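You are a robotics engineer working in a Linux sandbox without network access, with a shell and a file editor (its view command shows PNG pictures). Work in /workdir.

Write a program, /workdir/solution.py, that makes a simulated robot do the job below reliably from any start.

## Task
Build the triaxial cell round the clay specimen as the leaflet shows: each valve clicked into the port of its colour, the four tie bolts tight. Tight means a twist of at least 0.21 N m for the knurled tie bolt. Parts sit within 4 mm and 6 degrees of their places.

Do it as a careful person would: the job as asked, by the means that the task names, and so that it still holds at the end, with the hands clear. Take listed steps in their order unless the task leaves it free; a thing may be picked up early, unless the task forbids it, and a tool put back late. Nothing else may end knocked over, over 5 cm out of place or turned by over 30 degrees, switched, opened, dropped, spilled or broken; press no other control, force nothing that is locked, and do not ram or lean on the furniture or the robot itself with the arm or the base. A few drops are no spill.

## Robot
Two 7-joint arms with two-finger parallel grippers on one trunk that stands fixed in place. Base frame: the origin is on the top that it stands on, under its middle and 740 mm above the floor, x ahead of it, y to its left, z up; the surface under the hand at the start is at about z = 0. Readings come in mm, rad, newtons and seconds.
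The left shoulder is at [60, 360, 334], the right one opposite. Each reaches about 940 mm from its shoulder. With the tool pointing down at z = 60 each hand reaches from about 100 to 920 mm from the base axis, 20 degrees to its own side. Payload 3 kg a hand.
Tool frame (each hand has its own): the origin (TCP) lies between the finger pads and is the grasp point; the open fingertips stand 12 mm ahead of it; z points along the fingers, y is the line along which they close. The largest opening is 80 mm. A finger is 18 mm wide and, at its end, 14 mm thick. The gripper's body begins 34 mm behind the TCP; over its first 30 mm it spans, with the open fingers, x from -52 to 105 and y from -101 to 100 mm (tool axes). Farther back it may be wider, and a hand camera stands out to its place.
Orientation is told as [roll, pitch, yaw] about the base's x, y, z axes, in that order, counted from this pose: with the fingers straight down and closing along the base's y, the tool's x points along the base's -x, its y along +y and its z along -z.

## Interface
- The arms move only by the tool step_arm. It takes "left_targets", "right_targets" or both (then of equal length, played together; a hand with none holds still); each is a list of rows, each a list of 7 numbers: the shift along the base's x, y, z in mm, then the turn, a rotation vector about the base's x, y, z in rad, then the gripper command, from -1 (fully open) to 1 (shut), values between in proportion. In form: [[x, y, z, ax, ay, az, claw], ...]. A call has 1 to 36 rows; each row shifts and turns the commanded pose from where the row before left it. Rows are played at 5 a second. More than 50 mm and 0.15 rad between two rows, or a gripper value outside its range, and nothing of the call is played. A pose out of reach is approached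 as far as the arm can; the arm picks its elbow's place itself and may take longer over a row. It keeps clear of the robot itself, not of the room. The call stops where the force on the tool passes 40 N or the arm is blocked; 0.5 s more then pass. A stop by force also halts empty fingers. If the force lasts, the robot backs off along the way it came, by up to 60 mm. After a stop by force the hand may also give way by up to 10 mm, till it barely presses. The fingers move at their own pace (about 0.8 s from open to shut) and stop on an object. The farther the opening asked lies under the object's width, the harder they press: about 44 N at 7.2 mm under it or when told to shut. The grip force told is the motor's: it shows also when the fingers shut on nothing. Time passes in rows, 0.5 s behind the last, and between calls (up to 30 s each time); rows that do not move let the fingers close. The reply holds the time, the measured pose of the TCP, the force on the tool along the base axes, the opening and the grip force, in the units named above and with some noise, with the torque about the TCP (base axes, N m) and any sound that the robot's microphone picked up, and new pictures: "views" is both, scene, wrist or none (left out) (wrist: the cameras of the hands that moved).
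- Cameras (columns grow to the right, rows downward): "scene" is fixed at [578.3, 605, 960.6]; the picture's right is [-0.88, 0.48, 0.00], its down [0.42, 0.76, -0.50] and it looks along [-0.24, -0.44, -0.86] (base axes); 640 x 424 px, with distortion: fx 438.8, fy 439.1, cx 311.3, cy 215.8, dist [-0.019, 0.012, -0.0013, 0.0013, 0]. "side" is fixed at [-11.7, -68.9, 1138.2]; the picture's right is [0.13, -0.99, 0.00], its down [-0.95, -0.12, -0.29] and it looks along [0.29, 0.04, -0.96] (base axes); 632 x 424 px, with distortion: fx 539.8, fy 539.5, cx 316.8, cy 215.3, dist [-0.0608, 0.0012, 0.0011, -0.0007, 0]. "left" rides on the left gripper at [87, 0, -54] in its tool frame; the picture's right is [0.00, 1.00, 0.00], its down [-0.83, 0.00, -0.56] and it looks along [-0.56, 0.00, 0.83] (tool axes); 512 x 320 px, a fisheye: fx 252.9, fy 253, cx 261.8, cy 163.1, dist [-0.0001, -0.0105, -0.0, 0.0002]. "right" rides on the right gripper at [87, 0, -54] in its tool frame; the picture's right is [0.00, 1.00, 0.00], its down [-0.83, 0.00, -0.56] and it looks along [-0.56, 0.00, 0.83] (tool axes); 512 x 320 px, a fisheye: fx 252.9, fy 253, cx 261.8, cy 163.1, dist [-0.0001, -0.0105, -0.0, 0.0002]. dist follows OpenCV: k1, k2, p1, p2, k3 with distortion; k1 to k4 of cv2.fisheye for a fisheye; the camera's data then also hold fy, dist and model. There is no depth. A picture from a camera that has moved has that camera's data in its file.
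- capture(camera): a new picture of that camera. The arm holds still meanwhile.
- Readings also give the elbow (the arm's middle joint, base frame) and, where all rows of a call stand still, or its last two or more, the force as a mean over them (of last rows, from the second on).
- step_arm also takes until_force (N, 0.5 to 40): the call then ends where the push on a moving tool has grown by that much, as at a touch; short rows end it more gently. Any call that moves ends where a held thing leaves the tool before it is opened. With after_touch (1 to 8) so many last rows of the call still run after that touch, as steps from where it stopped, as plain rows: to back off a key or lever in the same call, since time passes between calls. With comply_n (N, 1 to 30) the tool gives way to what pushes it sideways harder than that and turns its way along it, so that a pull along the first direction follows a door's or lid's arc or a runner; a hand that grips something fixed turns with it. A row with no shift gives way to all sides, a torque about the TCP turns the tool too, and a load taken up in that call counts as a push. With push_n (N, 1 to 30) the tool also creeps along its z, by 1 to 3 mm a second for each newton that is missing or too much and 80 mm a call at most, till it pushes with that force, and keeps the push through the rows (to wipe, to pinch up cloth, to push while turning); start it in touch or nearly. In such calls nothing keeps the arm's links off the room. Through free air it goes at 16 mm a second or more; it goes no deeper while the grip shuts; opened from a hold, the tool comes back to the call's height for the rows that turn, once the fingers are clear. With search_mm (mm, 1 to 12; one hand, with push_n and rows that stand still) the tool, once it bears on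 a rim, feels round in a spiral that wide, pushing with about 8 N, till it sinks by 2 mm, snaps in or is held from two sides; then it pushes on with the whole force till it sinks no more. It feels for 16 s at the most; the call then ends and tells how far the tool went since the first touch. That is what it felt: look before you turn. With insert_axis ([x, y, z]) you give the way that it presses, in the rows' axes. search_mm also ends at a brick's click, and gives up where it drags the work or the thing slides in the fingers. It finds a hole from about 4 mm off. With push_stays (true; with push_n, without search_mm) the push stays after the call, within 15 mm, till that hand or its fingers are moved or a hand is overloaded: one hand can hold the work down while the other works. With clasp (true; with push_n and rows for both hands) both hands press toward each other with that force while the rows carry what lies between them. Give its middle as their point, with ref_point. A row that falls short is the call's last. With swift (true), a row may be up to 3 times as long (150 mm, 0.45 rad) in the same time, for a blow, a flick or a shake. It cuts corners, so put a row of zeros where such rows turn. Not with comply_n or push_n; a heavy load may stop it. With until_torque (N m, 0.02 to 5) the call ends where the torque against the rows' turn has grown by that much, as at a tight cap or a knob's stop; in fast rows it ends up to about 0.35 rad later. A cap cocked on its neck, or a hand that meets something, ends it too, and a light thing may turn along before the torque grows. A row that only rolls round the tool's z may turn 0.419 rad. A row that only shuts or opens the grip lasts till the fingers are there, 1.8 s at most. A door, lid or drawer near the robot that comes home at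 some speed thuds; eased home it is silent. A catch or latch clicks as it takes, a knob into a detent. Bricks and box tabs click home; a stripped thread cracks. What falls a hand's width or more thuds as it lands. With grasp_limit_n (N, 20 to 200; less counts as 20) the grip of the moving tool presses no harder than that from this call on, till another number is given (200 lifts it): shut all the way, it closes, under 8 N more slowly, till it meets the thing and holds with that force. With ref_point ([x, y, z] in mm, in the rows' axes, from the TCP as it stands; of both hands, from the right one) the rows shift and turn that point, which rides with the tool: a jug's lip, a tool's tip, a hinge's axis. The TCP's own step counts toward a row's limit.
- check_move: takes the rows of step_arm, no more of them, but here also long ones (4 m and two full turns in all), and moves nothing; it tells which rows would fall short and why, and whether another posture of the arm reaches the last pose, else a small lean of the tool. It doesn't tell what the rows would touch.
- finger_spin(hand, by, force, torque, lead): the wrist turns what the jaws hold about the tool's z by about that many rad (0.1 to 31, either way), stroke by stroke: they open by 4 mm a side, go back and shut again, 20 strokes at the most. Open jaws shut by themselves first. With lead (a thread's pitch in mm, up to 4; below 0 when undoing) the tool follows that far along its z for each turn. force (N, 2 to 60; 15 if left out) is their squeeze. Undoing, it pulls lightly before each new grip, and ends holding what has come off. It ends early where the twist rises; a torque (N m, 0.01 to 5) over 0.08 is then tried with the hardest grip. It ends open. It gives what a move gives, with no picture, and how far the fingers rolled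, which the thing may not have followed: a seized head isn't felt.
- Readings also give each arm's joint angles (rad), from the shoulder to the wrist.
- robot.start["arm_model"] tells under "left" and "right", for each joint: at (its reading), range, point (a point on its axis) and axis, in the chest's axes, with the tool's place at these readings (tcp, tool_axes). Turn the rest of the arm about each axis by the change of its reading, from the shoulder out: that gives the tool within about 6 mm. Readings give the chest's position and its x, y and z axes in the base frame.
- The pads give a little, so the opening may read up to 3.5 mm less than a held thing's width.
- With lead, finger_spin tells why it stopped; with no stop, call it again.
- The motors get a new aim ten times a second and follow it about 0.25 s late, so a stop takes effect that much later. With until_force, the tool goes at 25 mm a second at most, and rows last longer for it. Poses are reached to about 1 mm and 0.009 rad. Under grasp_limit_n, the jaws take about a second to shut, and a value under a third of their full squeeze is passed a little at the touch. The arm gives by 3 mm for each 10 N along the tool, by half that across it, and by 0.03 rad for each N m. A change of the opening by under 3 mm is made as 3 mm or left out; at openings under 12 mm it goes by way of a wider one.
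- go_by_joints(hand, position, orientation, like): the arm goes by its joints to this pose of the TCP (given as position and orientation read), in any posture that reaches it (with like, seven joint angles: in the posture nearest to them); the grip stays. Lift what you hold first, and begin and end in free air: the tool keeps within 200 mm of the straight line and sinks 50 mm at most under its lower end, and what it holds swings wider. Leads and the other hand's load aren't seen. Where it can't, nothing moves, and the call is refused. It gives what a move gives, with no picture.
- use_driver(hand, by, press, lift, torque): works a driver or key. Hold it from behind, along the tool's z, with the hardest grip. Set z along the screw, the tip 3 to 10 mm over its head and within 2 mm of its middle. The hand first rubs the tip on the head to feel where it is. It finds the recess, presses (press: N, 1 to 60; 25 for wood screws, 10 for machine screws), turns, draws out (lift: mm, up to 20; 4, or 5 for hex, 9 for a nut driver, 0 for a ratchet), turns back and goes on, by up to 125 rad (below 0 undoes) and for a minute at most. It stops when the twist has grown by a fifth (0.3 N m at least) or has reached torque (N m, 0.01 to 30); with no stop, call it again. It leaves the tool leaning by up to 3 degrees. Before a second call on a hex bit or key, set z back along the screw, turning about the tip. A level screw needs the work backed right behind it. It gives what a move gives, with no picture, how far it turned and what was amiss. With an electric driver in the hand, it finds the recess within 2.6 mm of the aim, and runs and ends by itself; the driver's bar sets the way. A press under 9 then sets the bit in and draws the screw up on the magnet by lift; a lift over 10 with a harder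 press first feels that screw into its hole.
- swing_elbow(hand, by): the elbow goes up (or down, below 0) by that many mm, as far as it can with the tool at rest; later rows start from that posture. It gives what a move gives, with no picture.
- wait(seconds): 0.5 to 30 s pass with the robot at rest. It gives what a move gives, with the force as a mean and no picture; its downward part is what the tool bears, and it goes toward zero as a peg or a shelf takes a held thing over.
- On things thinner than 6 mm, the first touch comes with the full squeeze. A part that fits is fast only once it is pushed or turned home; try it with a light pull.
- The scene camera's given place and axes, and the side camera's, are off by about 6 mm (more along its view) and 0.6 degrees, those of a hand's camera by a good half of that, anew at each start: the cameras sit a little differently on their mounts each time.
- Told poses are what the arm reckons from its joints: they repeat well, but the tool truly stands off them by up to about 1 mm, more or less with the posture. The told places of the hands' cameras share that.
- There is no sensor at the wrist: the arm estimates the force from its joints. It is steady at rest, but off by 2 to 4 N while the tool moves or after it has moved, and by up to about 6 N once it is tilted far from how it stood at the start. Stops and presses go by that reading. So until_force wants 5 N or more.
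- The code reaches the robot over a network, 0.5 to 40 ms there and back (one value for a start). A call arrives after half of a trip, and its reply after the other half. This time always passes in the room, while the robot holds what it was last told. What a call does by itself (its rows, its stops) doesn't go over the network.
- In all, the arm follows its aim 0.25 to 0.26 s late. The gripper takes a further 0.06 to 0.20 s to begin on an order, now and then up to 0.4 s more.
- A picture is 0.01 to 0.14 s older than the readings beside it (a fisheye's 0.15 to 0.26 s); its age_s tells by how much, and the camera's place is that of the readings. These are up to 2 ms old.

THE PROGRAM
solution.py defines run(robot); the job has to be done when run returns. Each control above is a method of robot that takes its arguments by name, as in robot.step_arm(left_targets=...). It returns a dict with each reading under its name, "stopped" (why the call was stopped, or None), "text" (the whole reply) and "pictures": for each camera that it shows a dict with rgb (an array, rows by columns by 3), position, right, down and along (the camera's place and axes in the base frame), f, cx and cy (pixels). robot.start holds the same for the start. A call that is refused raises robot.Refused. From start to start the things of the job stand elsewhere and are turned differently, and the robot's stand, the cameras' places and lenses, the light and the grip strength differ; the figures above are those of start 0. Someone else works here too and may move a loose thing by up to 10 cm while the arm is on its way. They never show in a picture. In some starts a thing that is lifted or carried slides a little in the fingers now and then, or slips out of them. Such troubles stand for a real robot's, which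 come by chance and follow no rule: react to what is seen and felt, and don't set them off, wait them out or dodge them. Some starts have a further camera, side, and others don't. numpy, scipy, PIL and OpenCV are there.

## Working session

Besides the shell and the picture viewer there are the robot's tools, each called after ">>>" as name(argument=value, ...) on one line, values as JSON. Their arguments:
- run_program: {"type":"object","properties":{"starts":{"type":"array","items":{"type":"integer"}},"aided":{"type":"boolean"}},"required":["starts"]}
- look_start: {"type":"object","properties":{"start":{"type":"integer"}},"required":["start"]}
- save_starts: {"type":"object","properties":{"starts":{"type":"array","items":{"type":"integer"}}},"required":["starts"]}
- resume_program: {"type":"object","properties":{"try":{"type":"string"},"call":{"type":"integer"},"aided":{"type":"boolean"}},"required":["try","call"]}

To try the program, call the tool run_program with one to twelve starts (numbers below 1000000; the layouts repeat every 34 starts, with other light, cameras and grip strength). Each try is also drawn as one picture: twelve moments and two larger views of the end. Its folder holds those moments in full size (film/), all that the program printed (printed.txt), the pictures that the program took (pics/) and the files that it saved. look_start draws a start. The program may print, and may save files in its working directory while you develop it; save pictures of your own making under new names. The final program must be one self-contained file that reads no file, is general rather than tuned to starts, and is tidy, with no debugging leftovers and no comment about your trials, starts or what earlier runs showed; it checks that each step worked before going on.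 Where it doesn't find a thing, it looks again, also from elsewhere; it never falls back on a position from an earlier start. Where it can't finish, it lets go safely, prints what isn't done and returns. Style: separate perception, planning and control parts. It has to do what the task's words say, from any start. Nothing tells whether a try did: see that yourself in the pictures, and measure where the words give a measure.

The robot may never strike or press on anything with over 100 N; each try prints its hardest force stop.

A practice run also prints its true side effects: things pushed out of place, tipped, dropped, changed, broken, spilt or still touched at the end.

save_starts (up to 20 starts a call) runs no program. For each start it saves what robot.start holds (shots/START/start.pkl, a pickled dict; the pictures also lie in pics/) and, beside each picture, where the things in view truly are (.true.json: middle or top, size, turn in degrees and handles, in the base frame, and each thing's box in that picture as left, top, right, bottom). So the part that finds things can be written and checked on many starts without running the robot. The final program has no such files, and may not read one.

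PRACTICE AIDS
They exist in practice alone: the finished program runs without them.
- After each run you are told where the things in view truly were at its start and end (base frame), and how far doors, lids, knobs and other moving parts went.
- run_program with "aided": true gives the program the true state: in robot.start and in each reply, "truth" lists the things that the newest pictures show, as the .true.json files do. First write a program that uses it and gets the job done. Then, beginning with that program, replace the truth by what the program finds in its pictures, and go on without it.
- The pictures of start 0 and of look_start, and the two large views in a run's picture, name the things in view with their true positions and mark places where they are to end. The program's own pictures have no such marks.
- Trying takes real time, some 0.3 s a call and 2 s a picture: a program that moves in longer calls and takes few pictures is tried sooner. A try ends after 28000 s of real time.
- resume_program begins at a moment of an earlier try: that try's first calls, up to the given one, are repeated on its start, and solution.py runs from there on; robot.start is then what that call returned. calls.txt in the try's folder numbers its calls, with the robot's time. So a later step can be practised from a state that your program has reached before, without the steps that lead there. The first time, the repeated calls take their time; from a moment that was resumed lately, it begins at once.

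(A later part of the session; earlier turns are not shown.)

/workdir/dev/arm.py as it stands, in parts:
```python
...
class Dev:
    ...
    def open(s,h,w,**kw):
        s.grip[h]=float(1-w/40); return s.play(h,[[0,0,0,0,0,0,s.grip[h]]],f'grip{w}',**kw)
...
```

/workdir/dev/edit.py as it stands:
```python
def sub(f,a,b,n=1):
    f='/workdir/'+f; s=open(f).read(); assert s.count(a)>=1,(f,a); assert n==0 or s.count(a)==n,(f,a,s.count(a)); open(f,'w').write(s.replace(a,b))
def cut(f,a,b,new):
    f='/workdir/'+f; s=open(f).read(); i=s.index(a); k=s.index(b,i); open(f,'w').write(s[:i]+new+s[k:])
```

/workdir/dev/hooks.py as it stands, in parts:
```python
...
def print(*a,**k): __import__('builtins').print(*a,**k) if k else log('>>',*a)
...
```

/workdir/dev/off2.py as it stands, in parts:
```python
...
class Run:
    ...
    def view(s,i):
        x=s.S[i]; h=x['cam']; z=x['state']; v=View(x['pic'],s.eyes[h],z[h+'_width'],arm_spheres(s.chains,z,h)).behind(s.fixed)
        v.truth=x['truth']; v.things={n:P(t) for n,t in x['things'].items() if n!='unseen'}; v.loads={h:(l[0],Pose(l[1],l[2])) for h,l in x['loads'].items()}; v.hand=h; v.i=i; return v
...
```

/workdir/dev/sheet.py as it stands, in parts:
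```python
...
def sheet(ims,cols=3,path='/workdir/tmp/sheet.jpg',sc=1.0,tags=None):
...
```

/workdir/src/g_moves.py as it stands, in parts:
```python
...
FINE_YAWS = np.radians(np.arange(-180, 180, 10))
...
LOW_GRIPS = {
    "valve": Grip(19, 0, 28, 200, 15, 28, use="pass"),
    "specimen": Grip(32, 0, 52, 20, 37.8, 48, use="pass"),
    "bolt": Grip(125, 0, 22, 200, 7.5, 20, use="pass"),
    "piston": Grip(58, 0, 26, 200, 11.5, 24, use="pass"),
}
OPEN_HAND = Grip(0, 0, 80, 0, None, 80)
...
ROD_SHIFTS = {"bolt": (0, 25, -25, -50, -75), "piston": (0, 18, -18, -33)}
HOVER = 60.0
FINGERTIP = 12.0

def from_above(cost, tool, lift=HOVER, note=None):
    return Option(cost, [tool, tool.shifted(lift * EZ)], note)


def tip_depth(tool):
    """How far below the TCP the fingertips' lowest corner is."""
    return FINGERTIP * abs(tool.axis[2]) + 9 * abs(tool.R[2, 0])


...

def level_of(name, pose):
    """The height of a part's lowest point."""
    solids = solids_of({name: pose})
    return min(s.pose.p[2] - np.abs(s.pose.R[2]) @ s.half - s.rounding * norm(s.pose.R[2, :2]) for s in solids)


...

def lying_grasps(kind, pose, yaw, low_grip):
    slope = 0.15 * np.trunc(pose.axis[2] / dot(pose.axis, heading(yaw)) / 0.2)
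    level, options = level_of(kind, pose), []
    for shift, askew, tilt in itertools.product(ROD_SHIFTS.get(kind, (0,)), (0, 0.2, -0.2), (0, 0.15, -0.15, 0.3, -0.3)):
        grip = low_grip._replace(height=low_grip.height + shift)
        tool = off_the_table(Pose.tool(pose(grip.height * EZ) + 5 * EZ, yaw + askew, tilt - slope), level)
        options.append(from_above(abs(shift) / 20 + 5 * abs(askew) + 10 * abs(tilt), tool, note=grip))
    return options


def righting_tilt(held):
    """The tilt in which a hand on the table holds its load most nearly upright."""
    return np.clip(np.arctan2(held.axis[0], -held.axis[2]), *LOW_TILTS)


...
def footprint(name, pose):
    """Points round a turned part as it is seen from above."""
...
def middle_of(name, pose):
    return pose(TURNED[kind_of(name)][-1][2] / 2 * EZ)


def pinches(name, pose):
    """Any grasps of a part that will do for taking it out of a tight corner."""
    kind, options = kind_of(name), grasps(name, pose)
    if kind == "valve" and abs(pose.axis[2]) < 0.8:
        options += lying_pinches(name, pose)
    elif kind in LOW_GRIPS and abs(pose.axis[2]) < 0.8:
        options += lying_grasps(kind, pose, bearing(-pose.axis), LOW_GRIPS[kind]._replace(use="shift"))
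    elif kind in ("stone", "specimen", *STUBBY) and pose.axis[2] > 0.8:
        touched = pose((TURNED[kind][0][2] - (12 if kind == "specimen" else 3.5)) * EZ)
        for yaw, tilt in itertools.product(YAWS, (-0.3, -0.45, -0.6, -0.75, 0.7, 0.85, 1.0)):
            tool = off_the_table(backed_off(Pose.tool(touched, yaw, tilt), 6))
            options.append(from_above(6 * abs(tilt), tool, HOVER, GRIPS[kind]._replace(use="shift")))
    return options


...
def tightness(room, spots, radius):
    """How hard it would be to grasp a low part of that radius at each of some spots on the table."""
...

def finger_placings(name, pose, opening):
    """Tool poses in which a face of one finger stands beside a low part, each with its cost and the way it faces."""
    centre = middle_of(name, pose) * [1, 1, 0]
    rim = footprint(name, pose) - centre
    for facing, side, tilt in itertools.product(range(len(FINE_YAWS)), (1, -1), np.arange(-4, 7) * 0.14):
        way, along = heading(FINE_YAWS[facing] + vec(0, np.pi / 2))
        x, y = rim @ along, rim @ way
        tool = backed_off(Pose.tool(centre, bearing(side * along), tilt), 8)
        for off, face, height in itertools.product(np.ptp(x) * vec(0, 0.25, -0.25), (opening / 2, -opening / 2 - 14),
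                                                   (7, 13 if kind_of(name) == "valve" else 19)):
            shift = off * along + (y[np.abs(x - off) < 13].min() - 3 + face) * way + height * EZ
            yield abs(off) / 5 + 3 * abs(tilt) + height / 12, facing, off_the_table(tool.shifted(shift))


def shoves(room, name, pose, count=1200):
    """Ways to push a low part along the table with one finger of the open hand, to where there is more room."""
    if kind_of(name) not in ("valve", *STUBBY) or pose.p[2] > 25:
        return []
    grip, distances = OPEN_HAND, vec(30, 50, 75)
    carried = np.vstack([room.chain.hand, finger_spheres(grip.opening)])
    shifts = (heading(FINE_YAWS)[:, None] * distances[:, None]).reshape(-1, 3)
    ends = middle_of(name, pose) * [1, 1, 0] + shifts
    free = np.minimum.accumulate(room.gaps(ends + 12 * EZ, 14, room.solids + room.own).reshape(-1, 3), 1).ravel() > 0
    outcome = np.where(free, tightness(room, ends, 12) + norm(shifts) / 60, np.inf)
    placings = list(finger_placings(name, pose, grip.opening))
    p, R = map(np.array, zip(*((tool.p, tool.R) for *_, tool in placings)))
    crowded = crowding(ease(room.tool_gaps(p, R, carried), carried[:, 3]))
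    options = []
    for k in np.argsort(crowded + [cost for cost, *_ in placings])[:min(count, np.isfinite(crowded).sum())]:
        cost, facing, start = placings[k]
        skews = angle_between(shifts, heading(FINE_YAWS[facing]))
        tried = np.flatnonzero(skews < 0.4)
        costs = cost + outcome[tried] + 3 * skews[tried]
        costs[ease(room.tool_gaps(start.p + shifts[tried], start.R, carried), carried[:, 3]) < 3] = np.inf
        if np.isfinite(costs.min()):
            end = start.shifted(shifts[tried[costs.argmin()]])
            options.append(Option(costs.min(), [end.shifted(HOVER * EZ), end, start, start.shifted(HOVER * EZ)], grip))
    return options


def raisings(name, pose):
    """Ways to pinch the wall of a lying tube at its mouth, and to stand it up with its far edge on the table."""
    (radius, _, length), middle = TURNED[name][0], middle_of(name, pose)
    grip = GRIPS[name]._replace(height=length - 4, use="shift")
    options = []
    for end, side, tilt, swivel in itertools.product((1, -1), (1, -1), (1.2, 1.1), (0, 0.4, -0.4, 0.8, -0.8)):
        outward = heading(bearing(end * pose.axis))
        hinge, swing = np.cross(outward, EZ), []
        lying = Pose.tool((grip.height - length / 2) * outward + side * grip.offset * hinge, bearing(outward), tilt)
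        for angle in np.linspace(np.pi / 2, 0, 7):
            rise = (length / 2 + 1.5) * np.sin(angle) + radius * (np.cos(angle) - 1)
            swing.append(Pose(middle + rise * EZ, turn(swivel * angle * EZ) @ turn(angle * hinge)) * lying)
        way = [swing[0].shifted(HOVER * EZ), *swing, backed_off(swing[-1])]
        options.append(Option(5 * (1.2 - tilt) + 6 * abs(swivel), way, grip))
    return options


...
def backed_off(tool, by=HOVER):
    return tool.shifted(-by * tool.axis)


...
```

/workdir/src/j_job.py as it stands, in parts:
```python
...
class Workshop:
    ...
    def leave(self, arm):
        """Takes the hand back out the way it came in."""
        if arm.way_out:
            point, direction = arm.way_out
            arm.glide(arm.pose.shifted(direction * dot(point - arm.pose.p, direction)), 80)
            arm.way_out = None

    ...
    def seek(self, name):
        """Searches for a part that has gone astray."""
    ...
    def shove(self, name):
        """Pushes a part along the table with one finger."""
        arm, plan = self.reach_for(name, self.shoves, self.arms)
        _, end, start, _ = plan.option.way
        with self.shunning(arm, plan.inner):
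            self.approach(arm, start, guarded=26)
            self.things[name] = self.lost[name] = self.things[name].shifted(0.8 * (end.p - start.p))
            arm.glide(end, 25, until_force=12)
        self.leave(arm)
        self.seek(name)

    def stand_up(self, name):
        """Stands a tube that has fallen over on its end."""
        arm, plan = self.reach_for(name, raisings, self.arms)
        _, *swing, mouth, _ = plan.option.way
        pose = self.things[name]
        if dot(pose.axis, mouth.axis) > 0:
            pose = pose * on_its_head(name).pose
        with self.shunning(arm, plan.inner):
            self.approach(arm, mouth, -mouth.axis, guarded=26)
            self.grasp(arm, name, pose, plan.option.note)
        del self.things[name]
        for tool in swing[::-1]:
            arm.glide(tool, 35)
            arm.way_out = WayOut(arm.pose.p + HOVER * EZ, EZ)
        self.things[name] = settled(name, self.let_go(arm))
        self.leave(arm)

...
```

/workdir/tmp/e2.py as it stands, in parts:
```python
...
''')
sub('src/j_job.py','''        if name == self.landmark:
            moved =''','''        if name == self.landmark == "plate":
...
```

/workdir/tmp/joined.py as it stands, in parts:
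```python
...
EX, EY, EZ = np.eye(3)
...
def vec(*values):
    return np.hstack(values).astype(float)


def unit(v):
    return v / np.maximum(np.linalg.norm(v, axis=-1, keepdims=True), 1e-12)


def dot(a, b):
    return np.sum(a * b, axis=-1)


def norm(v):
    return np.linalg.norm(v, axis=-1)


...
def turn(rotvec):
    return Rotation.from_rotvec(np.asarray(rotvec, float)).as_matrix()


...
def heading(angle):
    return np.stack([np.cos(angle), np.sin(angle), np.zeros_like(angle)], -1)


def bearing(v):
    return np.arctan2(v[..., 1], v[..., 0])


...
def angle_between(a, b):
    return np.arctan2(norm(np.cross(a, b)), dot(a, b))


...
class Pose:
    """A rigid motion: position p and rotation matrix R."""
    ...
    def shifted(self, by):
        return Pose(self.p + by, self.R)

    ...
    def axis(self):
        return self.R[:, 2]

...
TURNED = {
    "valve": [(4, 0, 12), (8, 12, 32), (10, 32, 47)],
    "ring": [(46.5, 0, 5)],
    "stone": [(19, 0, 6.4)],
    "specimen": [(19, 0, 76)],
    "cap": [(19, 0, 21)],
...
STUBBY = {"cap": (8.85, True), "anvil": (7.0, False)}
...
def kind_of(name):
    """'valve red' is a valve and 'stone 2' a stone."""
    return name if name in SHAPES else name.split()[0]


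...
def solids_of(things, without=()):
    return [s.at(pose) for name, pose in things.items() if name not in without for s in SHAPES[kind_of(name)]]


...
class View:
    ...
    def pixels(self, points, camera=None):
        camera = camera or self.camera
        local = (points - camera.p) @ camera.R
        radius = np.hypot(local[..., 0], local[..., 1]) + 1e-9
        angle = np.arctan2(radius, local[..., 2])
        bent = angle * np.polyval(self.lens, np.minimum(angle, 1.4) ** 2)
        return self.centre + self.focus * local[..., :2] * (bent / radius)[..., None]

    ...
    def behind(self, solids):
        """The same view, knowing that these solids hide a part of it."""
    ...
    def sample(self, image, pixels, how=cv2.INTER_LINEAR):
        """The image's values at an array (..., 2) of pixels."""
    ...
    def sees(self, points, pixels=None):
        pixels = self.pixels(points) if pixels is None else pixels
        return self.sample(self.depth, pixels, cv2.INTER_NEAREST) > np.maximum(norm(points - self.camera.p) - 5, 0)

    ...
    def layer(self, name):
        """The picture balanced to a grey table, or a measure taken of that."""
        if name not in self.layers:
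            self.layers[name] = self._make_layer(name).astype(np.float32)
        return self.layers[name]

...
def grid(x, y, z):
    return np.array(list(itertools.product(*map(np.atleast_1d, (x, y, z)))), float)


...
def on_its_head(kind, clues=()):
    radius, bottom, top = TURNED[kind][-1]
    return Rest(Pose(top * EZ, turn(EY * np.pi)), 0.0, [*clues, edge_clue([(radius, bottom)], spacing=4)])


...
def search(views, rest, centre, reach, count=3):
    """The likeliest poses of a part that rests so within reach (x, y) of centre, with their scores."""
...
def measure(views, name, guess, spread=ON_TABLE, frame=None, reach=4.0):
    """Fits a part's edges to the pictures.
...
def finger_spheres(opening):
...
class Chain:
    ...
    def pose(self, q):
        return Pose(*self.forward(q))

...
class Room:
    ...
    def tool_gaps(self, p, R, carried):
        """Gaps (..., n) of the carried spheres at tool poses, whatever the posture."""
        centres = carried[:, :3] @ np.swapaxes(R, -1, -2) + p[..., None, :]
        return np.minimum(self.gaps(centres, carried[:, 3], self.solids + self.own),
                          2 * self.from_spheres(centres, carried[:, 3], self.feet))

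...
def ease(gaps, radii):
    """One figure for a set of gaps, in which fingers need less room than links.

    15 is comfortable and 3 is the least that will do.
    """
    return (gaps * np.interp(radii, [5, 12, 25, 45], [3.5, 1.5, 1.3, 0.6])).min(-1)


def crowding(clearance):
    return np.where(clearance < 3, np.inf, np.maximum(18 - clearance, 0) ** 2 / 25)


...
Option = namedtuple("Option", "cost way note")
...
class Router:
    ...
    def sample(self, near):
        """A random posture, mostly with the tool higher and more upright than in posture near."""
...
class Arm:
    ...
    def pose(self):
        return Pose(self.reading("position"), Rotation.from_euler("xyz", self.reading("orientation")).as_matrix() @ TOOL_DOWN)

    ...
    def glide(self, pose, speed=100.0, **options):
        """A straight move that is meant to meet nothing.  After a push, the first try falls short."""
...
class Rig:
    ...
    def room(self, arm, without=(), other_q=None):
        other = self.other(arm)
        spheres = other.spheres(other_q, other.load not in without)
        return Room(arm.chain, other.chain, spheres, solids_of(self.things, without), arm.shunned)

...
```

View /workdir/tmp/sheet.jpg

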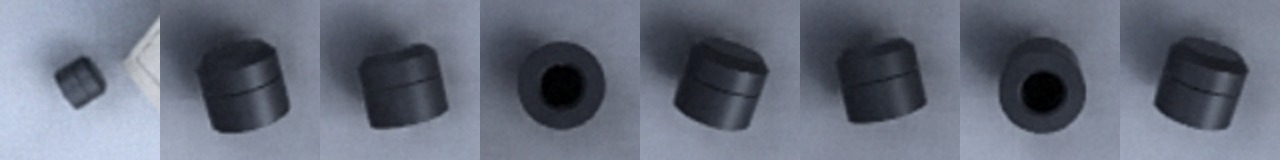

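```bash
cd /workdir; cat > tmp/e.py <<'EOF'
import sys; sys.path.insert(0,'/workdir/dev')
from edit import *
cut('src/g_moves.py','def tip_depth(','def level_of(','''def tip_depth(tool, opening=0.0):
    """How far below the TCP the fingertips' lowest corner is."""
    return np.abs(tool.R[2]) @ vec(9, opening / 2 + 14, FINGERTIP)


def off_the_table(tool, level=0.0, opening=0.0):
    """The pose drawn back along the fingers until their tips clear the table, or another level."""
    return tool.shifted(max(level + tip_depth(tool, opening) + 1.5 - tool.p[2], 0) * tool.axis / tool.axis[2])


''')
cut('src/g_moves.py','def lying_grasps(','def righting_tilt(','''def lying_grasps(kind, pose, yaw, low_grip, shifts=None, tilts=(0, 0.15, -0.15, 0.3, -0.3), leans=(0,)):
    """Grasps across a lying part, with the hand tilted along it and leaning round it."""
    slope = 0.15 * np.trunc(pose.axis[2] / dot(pose.axis, heading(yaw)) / 0.2)
    level, options = level_of(kind, pose), []
    for shift, askew, tilt, lean in itertools.product(shifts or ROD_SHIFTS.get(kind, (0,)), (0, 0.2, -0.2), tilts, leans):
        grip = low_grip._replace(height=low_grip.height + shift)
        R = turn(lean * pose.axis) @ Pose.tool(pose.p, yaw + askew, tilt - slope).R
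        point = pose(grip.height * EZ)
        tool = off_the_table(Pose(point + 5 * turn(lean * pose.axis) @ EZ, R), level, grip.opening)
        if not lean or dot(point - tool.p, tool.axis) < FINGERTIP - 1.5:
            options.append(from_above(abs(shift) / 20 + 5 * abs(askew) + 10 * abs(tilt) + 8 * abs(lean), tool, note=grip))
    return options


''')
sub('src/g_moves.py','''        options += lying_grasps(kind, pose, bearing(-pose.axis), LOW_GRIPS[kind]._replace(use="shift"))
''','''        grip = LOW_GRIPS[kind]._replace(opening=LOW_GRIPS[kind].width + 8, release=LOW_GRIPS[kind].width + 10, use="shift")
        for way in (1, -1):
            options += lying_grasps(kind, pose, bearing(way * pose.axis), grip, *AWKWARD_GRASPS[kind])
''')
sub('src/g_moves.py','''HOVER = 60.0
''','''# The shifts, tilts and leans with which a long part that lies in a tight corner may be taken.
AWKWARD_GRASPS = {
    "bolt": ((0, 30, -30, -60, -85), (0, 0.35, -0.35, 0.7), (0, 0.1, -0.1, 0.22, -0.22)),
    "piston": ((0, 25, -25, 42, -42), (0, 0.35, -0.35, 0.7), (0, 0.07, -0.07, 0.12, -0.12)),
    "specimen": ((6, 30, -18), (0, 0.35, -0.35, -0.6, 0.7, 0.95), (0, 0.18, -0.18, 0.35, -0.35)),
}
HOVER = 60.0
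''')
cut('src/g_moves.py','def finger_placings(','def raisings(','''def finger_placings(name, pose, opening):
    """Tool poses in which a face of one finger stands beside a low part.

    Each comes with its cost, the way that it faces and the point where it is to touch.
    """
    centre = middle_of(name, pose) * [1, 1, 0]
    rim = footprint(name, pose) - centre
    heights = (7, 13 if kind_of(name) == "valve" else 19) if name != "piston" else (4,)
    for facing, side, tilt in itertools.product(range(len(FINE_YAWS)), (1, -1), np.arange(-4, 7) * 0.14):
        way, along = heading(FINE_YAWS[facing] + vec(0, np.pi / 2))
        x, y = rim @ along, rim @ way
        for height in heights:
            tool = off_the_table(backed_off(Pose.tool(centre + height * EZ, bearing(side * along), tilt), 8))
            tool = tool.shifted(along * dot(centre - tool(vec(0, 0, 8)), along))
            for off, face in itertools.product(np.ptp(x) * vec(0, 0.25, -0.25), (opening / 2, -opening / 2 - 14)):
                touch = off * along + y[np.abs(x - off) < 13].min() * way
                cost = 10 * abs(off) / np.ptp(x) + 3 * abs(tilt) + height / 12
                yield cost, facing, touch, tool.shifted(touch + (face - 3) * way)


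def shoves(room, name, pose, count=1200):
    """Ways to push a low part along the table with one finger of the open hand, to where there is more room."""
    kind = kind_of(name)
    if not (kind in STUBBY or kind in LOW_GRIPS and abs(pose.axis[2]) < 0.8) or level_of(name, pose) > 5:
        return []
    grip, distances = OPEN_HAND, vec(30, 50, 75)
    carried = np.vstack([room.chain.hand, finger_spheres(grip.opening)])
    shifts = (heading(FINE_YAWS)[:, None] * distances[:, None]).reshape(-1, 3)
    middle, length = middle_of(name, pose), TURNED[kind][-1][2]
    ends, solids = middle * [1, 1, 0] + shifts, room.solids + room.own
    gaps = room.gaps(ends + 12 * EZ, 14, solids)
    if length > 60:
        gaps = np.minimum(gaps, room.gaps(pose(grid(0, 0, (0, length))) + shifts[:, None], 0, solids).min(1))
    free = np.minimum.accumulate(gaps.reshape(-1, 3), 1).ravel() > 0
    outcome = np.where(free, tightness(room, ends, 12) + norm(shifts) / 60, np.inf)
    asides = np.cross(EZ, unit(shifts))
    breadths = np.ptp(footprint(name, pose) @ asides.T, axis=0)
    placings = list(finger_placings(name, pose, grip.opening))
    p, R = map(np.array, zip(*((tool.p, tool.R) for *_, tool in placings)))
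    crowded = crowding(ease(room.tool_gaps(p, R, carried), carried[:, 3]))
    options = []
    for k in np.argsort(crowded + [cost for cost, *_ in placings])[:min(count, np.isfinite(crowded).sum())]:
        cost, facing, touch, start = placings[k]
        skews = angle_between(shifts, heading(FINE_YAWS[facing]))
        tried = np.flatnonzero((skews < 0.4) & (np.abs(asides @ touch) < 0.33 * breadths))
        costs = cost + outcome[tried] + 3 * skews[tried]
        costs[ease(room.tool_gaps(start.p + shifts[tried], start.R, carried), carried[:, 3]) < 3] = np.inf
        if np.isfinite(costs).any():
            end = start.shifted(shifts[tried[costs.argmin()]])
            options.append(Option(costs.min(), [end.shifted(HOVER * EZ), end, start, start.shifted(HOVER * EZ)], grip))
    return options


''')
sub('src/j_job.py','''        _, end, start, _ = plan.option.way
''','''        (_, end, start, _), before = plan.option.way, self.things[name]
''')
sub('src/j_job.py','''            self.things[name] = self.lost[name] = self.things[name].shifted(0.8 * (end.p - start.p))
            arm.glide(end, 25, until_force=12)
        self.leave(arm)
        self.seek(name)
''','''            self.things[name] = self.lost[name] = before.shifted(0.8 * (end.p - start.p))
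            arm.glide(end, 25, until_force=12)
        self.leave(arm)
        self.seek(name)
        if norm(self.things[name].p - before.p) < 5:
            arm.shunned.append(plan.inner)
''')
sub('src/j_job.py','''            self.lost[name] = self.things[name]
            self.seek(name)

    def hand_over''','''            self.lost[name] = self.things[name]
            self.seek(name)
            # A short part's ends look alike from the side, but it has not swapped them.
            found = self.things[name]
            if name in STUBBY and abs(found.axis[2]) < 0.8 and dot(found.axis, pose.axis) < -0.3:
                self.things[name] = end_for_end(name, found)

    def hand_over''')
sub('src/j_job.py','''            pose = pose * on_its_head(name).pose
''','''            pose = end_for_end(name, pose)
''')
sub('src/g_moves.py','''def pinches(name, pose):''','''def end_for_end(name, pose):
    return pose * Pose(TURNED[kind_of(name)][-1][2] * EZ, turn(EY * np.pi))


def pinches(name, pose):''')
EOF
python3 tmp/e.py; ./build.sh; cd dev; (timeout 500 python3 t_mc.py 80 specimen  > ../tmp/a.txt &  timeout 500 python3 t_mc.py 80 piston bolt > ../tmp/b.txt; wait; cat ../tmp/a.txt ../tmp/b.txt)
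```

```text
2824 solution.py
specimen dppdddpsdpdpdddddddddsddddddddppdpdddddddpddsddddsdddpdpsdsdppppddspddddsdpppddp {'p': 20, 'd': 52, 's': 8} 96
piston dsddddddsddddddddpddpdddpdpddsddpddddddddddppsdssdsddpdddddddpdpdsd-d-ddddddpddp {'s': 8, '-': 2, 'p': 12, 'd': 58} 63
bolt dddddddddddddddddddddpdddpdddpdddddsdddddddddddpppdddddddddddddddsdddpdddddddddd {'p': 7, 'd': 71, 's': 2} 43
```

```bash
cd /workdir/dev; cat > t_pc.py <<'EOF'
from off2 import *
import re
from sheet import sheet
ims=[];tags=[]
for pat in('059_start31','059_start32','059_start33','059_start28'):
    r=Run(pat); lines=[l for l in open(r.d+'/log.txt')]
    for k,l in enumerate(lines):
        m=re.search(r'find piston \[(.*?)\]',l)
        if m and 'confirmed piston' in lines[k+1]:
            i=int(re.search(r'#(\d+)',lines[k+1])[1]); V=[r.view(i+d) for d in range(3)]; T=V[0].things; g=T['piston']; V=[v.behind(solids_of(T,['piston'])) for v in V]
            f=measure(V,'piston',g,reach=6); pts=f.pose(grid(0,0,np.linspace(8,107,12)))
            out=[]
            for v in V:
                s=v.sees(pts); h=v.sample(v.layer('hsv'),v.pixels(pts)); out.append((int(s.sum()),np.median(h,0)[1:].round(2).tolist()))
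            print(pat[4:],i,f.pose.p.round(),f'q{f.quality:.2f} n{f.seen}',lines[k+1].split('err')[-1].strip()[:28],[(a,[round(x,2) for x in b]) for a,b in out])
            v=V[0]; c=v.pixels(middle_of('piston',f.pose)).astype(int); ims.append(cv2.copyMakeBorder(v.rgb,90,90,90,90,0)[c[1]:c[1]+180,c[0]:c[0]+180,::-1]); tags.append(f'{pat[-2:]} {i}')
sheet(ims,6,tags=tags,sc=1.1)
EOF
python3 t_pc.py | cut -c1-200
```

```text
start31 74 [ 329. -471.    6.] q0.60 n299 [ 0.3 -1.2  0. ] tilt 90.0/9 [(12, [0.01, 0.74]), (12, [0.06, 1.1]), (12, [0.02, 0.68])]
start31 85 [ 469. -449.    6.] q0.69 n298 [-0.2 -0.7  0. ] tilt 90.0/9 [(12, [0.08, 1.14]), (12, [0.09, 1.27]), (12, [0.05, 1.02])]
start31 97 [324.  10.  24.] q0.17 n298 [-130.6  489.7  -28. ] tilt  [(12, [0.5, 0.75]), (12, [0.39, 0.88]), (12, [0.55, 0.87])]
start31 105 [464. -72.  24.] q0.17 n276 [-140.4  163.8  -28. ] tilt  [(12, [0.68, 0.93]), (12, [0.65, 0.97]), (12, [0.6, 0.99])]
start32 68 [301. -97.  24.] q0.28 n298 [ 27.2 129.9 -32. ] tilt 90. [(12, [0.06, 0.52]), (12, [0.04, 0.68]), (12, [0.08, 0.52])]
start32 71 [ 427. -113.   24.] q0.35 n265 [0.3 0.3 0. ] tilt 90.0/90 [(12, [0.01, 0.94]), (12, [0.4, 0.82]), (12, [0.04, 0.88])]
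start33 39 [ 206. -165.    6.] q0.56 n139 [-61.6  18.4   0. ] tilt 90. [(6, [0.08, 0.51]), (6, [0.09, 0.58]), (4, [0.14, 0.48])]
start28 47 [393. -21.  24.] q0.15 n314 [  22.   273.3 -102. ] tilt  [(12, [0.69, 0.98]), (12, [0.69, 0.93]), (12, [0.62, 1.01])]
```

View /workdir/tmp/sheet.jpg

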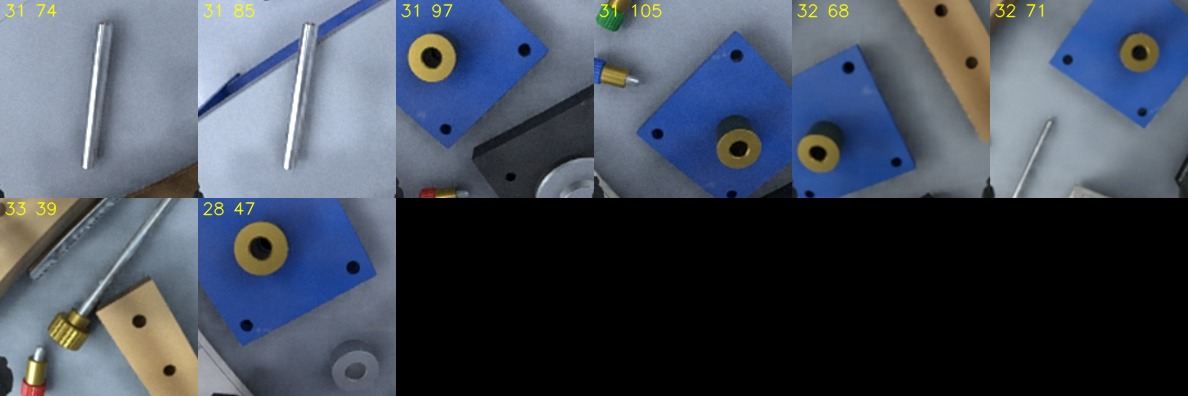

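```bash
cd /workdir && ls && wc -l src/*.py && cat build.sh && ls runs 2>/dev/null | tail -5; ls tmp | head -80
```

```text
__pycache__
build.sh
dev
pics
runs
shots
solution.py
src
start0
tmp
    18 src/a_head.py
   145 src/b_geom.py
    58 src/c_parts.py
   171 src/d1_view.py
   180 src/d2_looks.py
   195 src/d3_find.py
    97 src/d4_stock.py
   169 src/e_kin.py
   283 src/f_plan.py
   408 src/g_moves.py
   208 src/h_ctrl.py
   466 src/j_job.py
   426 src/k_steps.py
  2824 total
#!/bin/bash
# usage: build.sh [extra files...]  (no arguments: the final file)
cd /workdir; cat src/*.py "$@" > solution.py; python3 -m py_compile solution.py && wc -l solution.py
058_start24
059_start28
059_start31
059_start32
059_start33
S13.pkl
a.png
a.txt
b.txt
big.pkl
boltmean.pkl
drop.py
e.py
e1.py
e2.py
f_plan_prm.py
glides.py
joined.py
layouts.pkl
leaf.png
m_scene_0.jpg
m_scene_1.jpg
m_scene_2.jpg
m_scene_3.jpg
m_side_0.jpg
m_side_1.jpg
m_side_2.jpg
m_side_3.jpg
mem.log
pis.pkl
probe.py
r.py
s1.jpg
sheet.jpg
slides.py
src_031
src_036
src_037
src_038
src_058
src_ctx5
stub.pkl
survey.py
x.py
y.py
```

```bash
cd /workdir && cat src/d4_stock.py
```

```text
# Larger things come first, so that what they cover is not taken for a smaller one.
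STOCK = ["leaflet", "base", "plate", "tray", "bolt rack", "valve stand", "ring", "stone 1", "stone 2", "specimen",
         *BOLTS, *VALVES, "chamber", "anvil", "cap"]
FLAT_THINGS = ["base", "plate", "tray", "valve stand", "bolt rack"]
TABLE_MIDDLE, TABLE_REACH = vec(330, 0, 0), (390, 700)


def nearest_rest(name, pose):
    """The way of resting that is most like that pose."""
    return min(look_of(name).rests[::-1], key=lambda rest: abs(rest.pose.axis[2] - pose.axis[2]))


def resting_as(name, pose):
    """The way of resting that is most like that pose, at its height."""
    rest = nearest_rest(name, pose)
    return rest._replace(pose=Pose(vec(rest.pose.p[:2], pose.p[2]), rest.pose.R))


def hiding_places(name, things, centre, reach):
    """Trials for a part that may have fallen over, and may lie on top of a flat thing or lean on it."""
    look = look_of(name)
    trials = [(rest, centre, reach) for rest in (*look.rests, *look.leanings)]
    loose = [rest for rest in look.rests if rest.pose.axis[2] < 0.8 or rest.pose.p[2] == 0]
    for flat in FLAT_THINGS:
        if flat in things and flat != name and norm((things[flat].p - centre)[:2]) < np.max(reach) + 120:
            top = SHAPES[flat][0].at(things[flat])
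            extent = np.abs(top.pose.R) @ top.half
            trials += [(rest._replace(pose=rest.pose.shifted((top.pose.p + extent) * EZ)), top.pose.p, extent[:2])
                       for rest in loose]
    return trials


def find(views, name, things, trials, ruled_out=()):
    """Searches the pictures for a part by trials (rest, centre, reach); returns its pose or None."""
    look = look_of(name)
    taken = [*ruled_out, *(pose.p for other, pose in things.items() if other != name and look_of(other) is look)]
    best, most = None, look.least
    for rest, middle, extent in trials:
        leans = any(rest is leaning for leaning in look.leanings)
        for score, pose in search(views, rest, middle, extent, count=4):
            if score + 1 > 2 * most and all(norm(pose.p - p) > 15 for p in taken):
                fit = measure(views, name, pose, ASKEW if leans else ON_TABLE, reach=6 if leans else 4)
                merit = (score + fit.quality * min(fit.seen / 40, 1)) / 2 - rest.handicap
                if merit > most:
                    best, most = fit.pose, merit
    return best and measure_around(views, name, best).pose


def confirmed(views, name, guesses):
    """The pose near one of the guesses that close pictures from several sides bear out best, or None."""
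    best, most = None, look_of(name).least - 0.05
    for guess, (spread, handicap) in itertools.product(guesses, ((ON_TABLE, 0.0), (ASKEW, 0.05))):
        fit = measure(views, name, guess, spread, reach=6)
        if fit.quality - handicap > most:
            best, most = fit.pose, fit.quality - handicap
    return right_way_up(views, name, best) if best and name in STUBBY and abs(best.axis[2]) > 0.8 else best


def piston_in_rack(views, rack):
    """The piston's pose if the pictures show it standing in a hole of the rack, else None."""
    fits = [measure(views, "piston", LOOKS["piston"].rests[0].pose.shifted(hole)) for hole in rack(RACK_HOLES)]
    best = max(fits, key=lambda fit: fit.quality * min(fit.seen / 30, 1))
    return best.pose if best.quality > 0.5 and best.seen > 20 else None


def right_way_up(views, name, pose):
    """Tells by the hole in one face of a short part whether it stands upright or on its head; returns that pose."""
    (radius, on_top), size = STUBBY[name], TURNED[name][0][2]
    top = pose(size / 2 * EZ) + size / 2 * EZ
    shows = clue_values(views, edge_clue([(radius, 0)], spacing=3), top[None], np.eye(3)[None])[0] > 0.4
    return Pose(top - size * EZ) if shows == on_top else Pose(top, turn(EY * np.pi))


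def settled(name, pose):
    """The rest on the table that a part comes to when it is let go at that pose."""
    rest = nearest_rest(name, pose).pose
    middle = SHAPES[kind_of(name)][0].pose.p
    yaw = bearing(pose.axis) if abs(rest.axis[2]) < 0.8 else pose.yaw - rest.yaw
    turned = Pose.flat([0, 0, 0], yaw) * rest
    return turned.shifted((pose(middle) - turned(middle)) * [1, 1, 0])


def take_stock(views):
    """The poses of all things that the pictures of the table show."""
    things = {}
    for name in STOCK:
        pose = find(views, name, things, [(look_of(name).rests[0], TABLE_MIDDLE, TABLE_REACH)])
        if pose:
            things[name] = pose
            views = [view.behind(solids_of({name: pose})) for view in views]
    bolts = [things[name].p for name in BOLTS if name in things]
    if "bolt rack" in things and bolts:
        holes = things["bolt rack"](RACK_HOLES)
        things["piston"] = LOOKS["piston"].rests[0].pose.shifted(holes[cdist(holes, bolts).min(1).argmax()])
    return things
```

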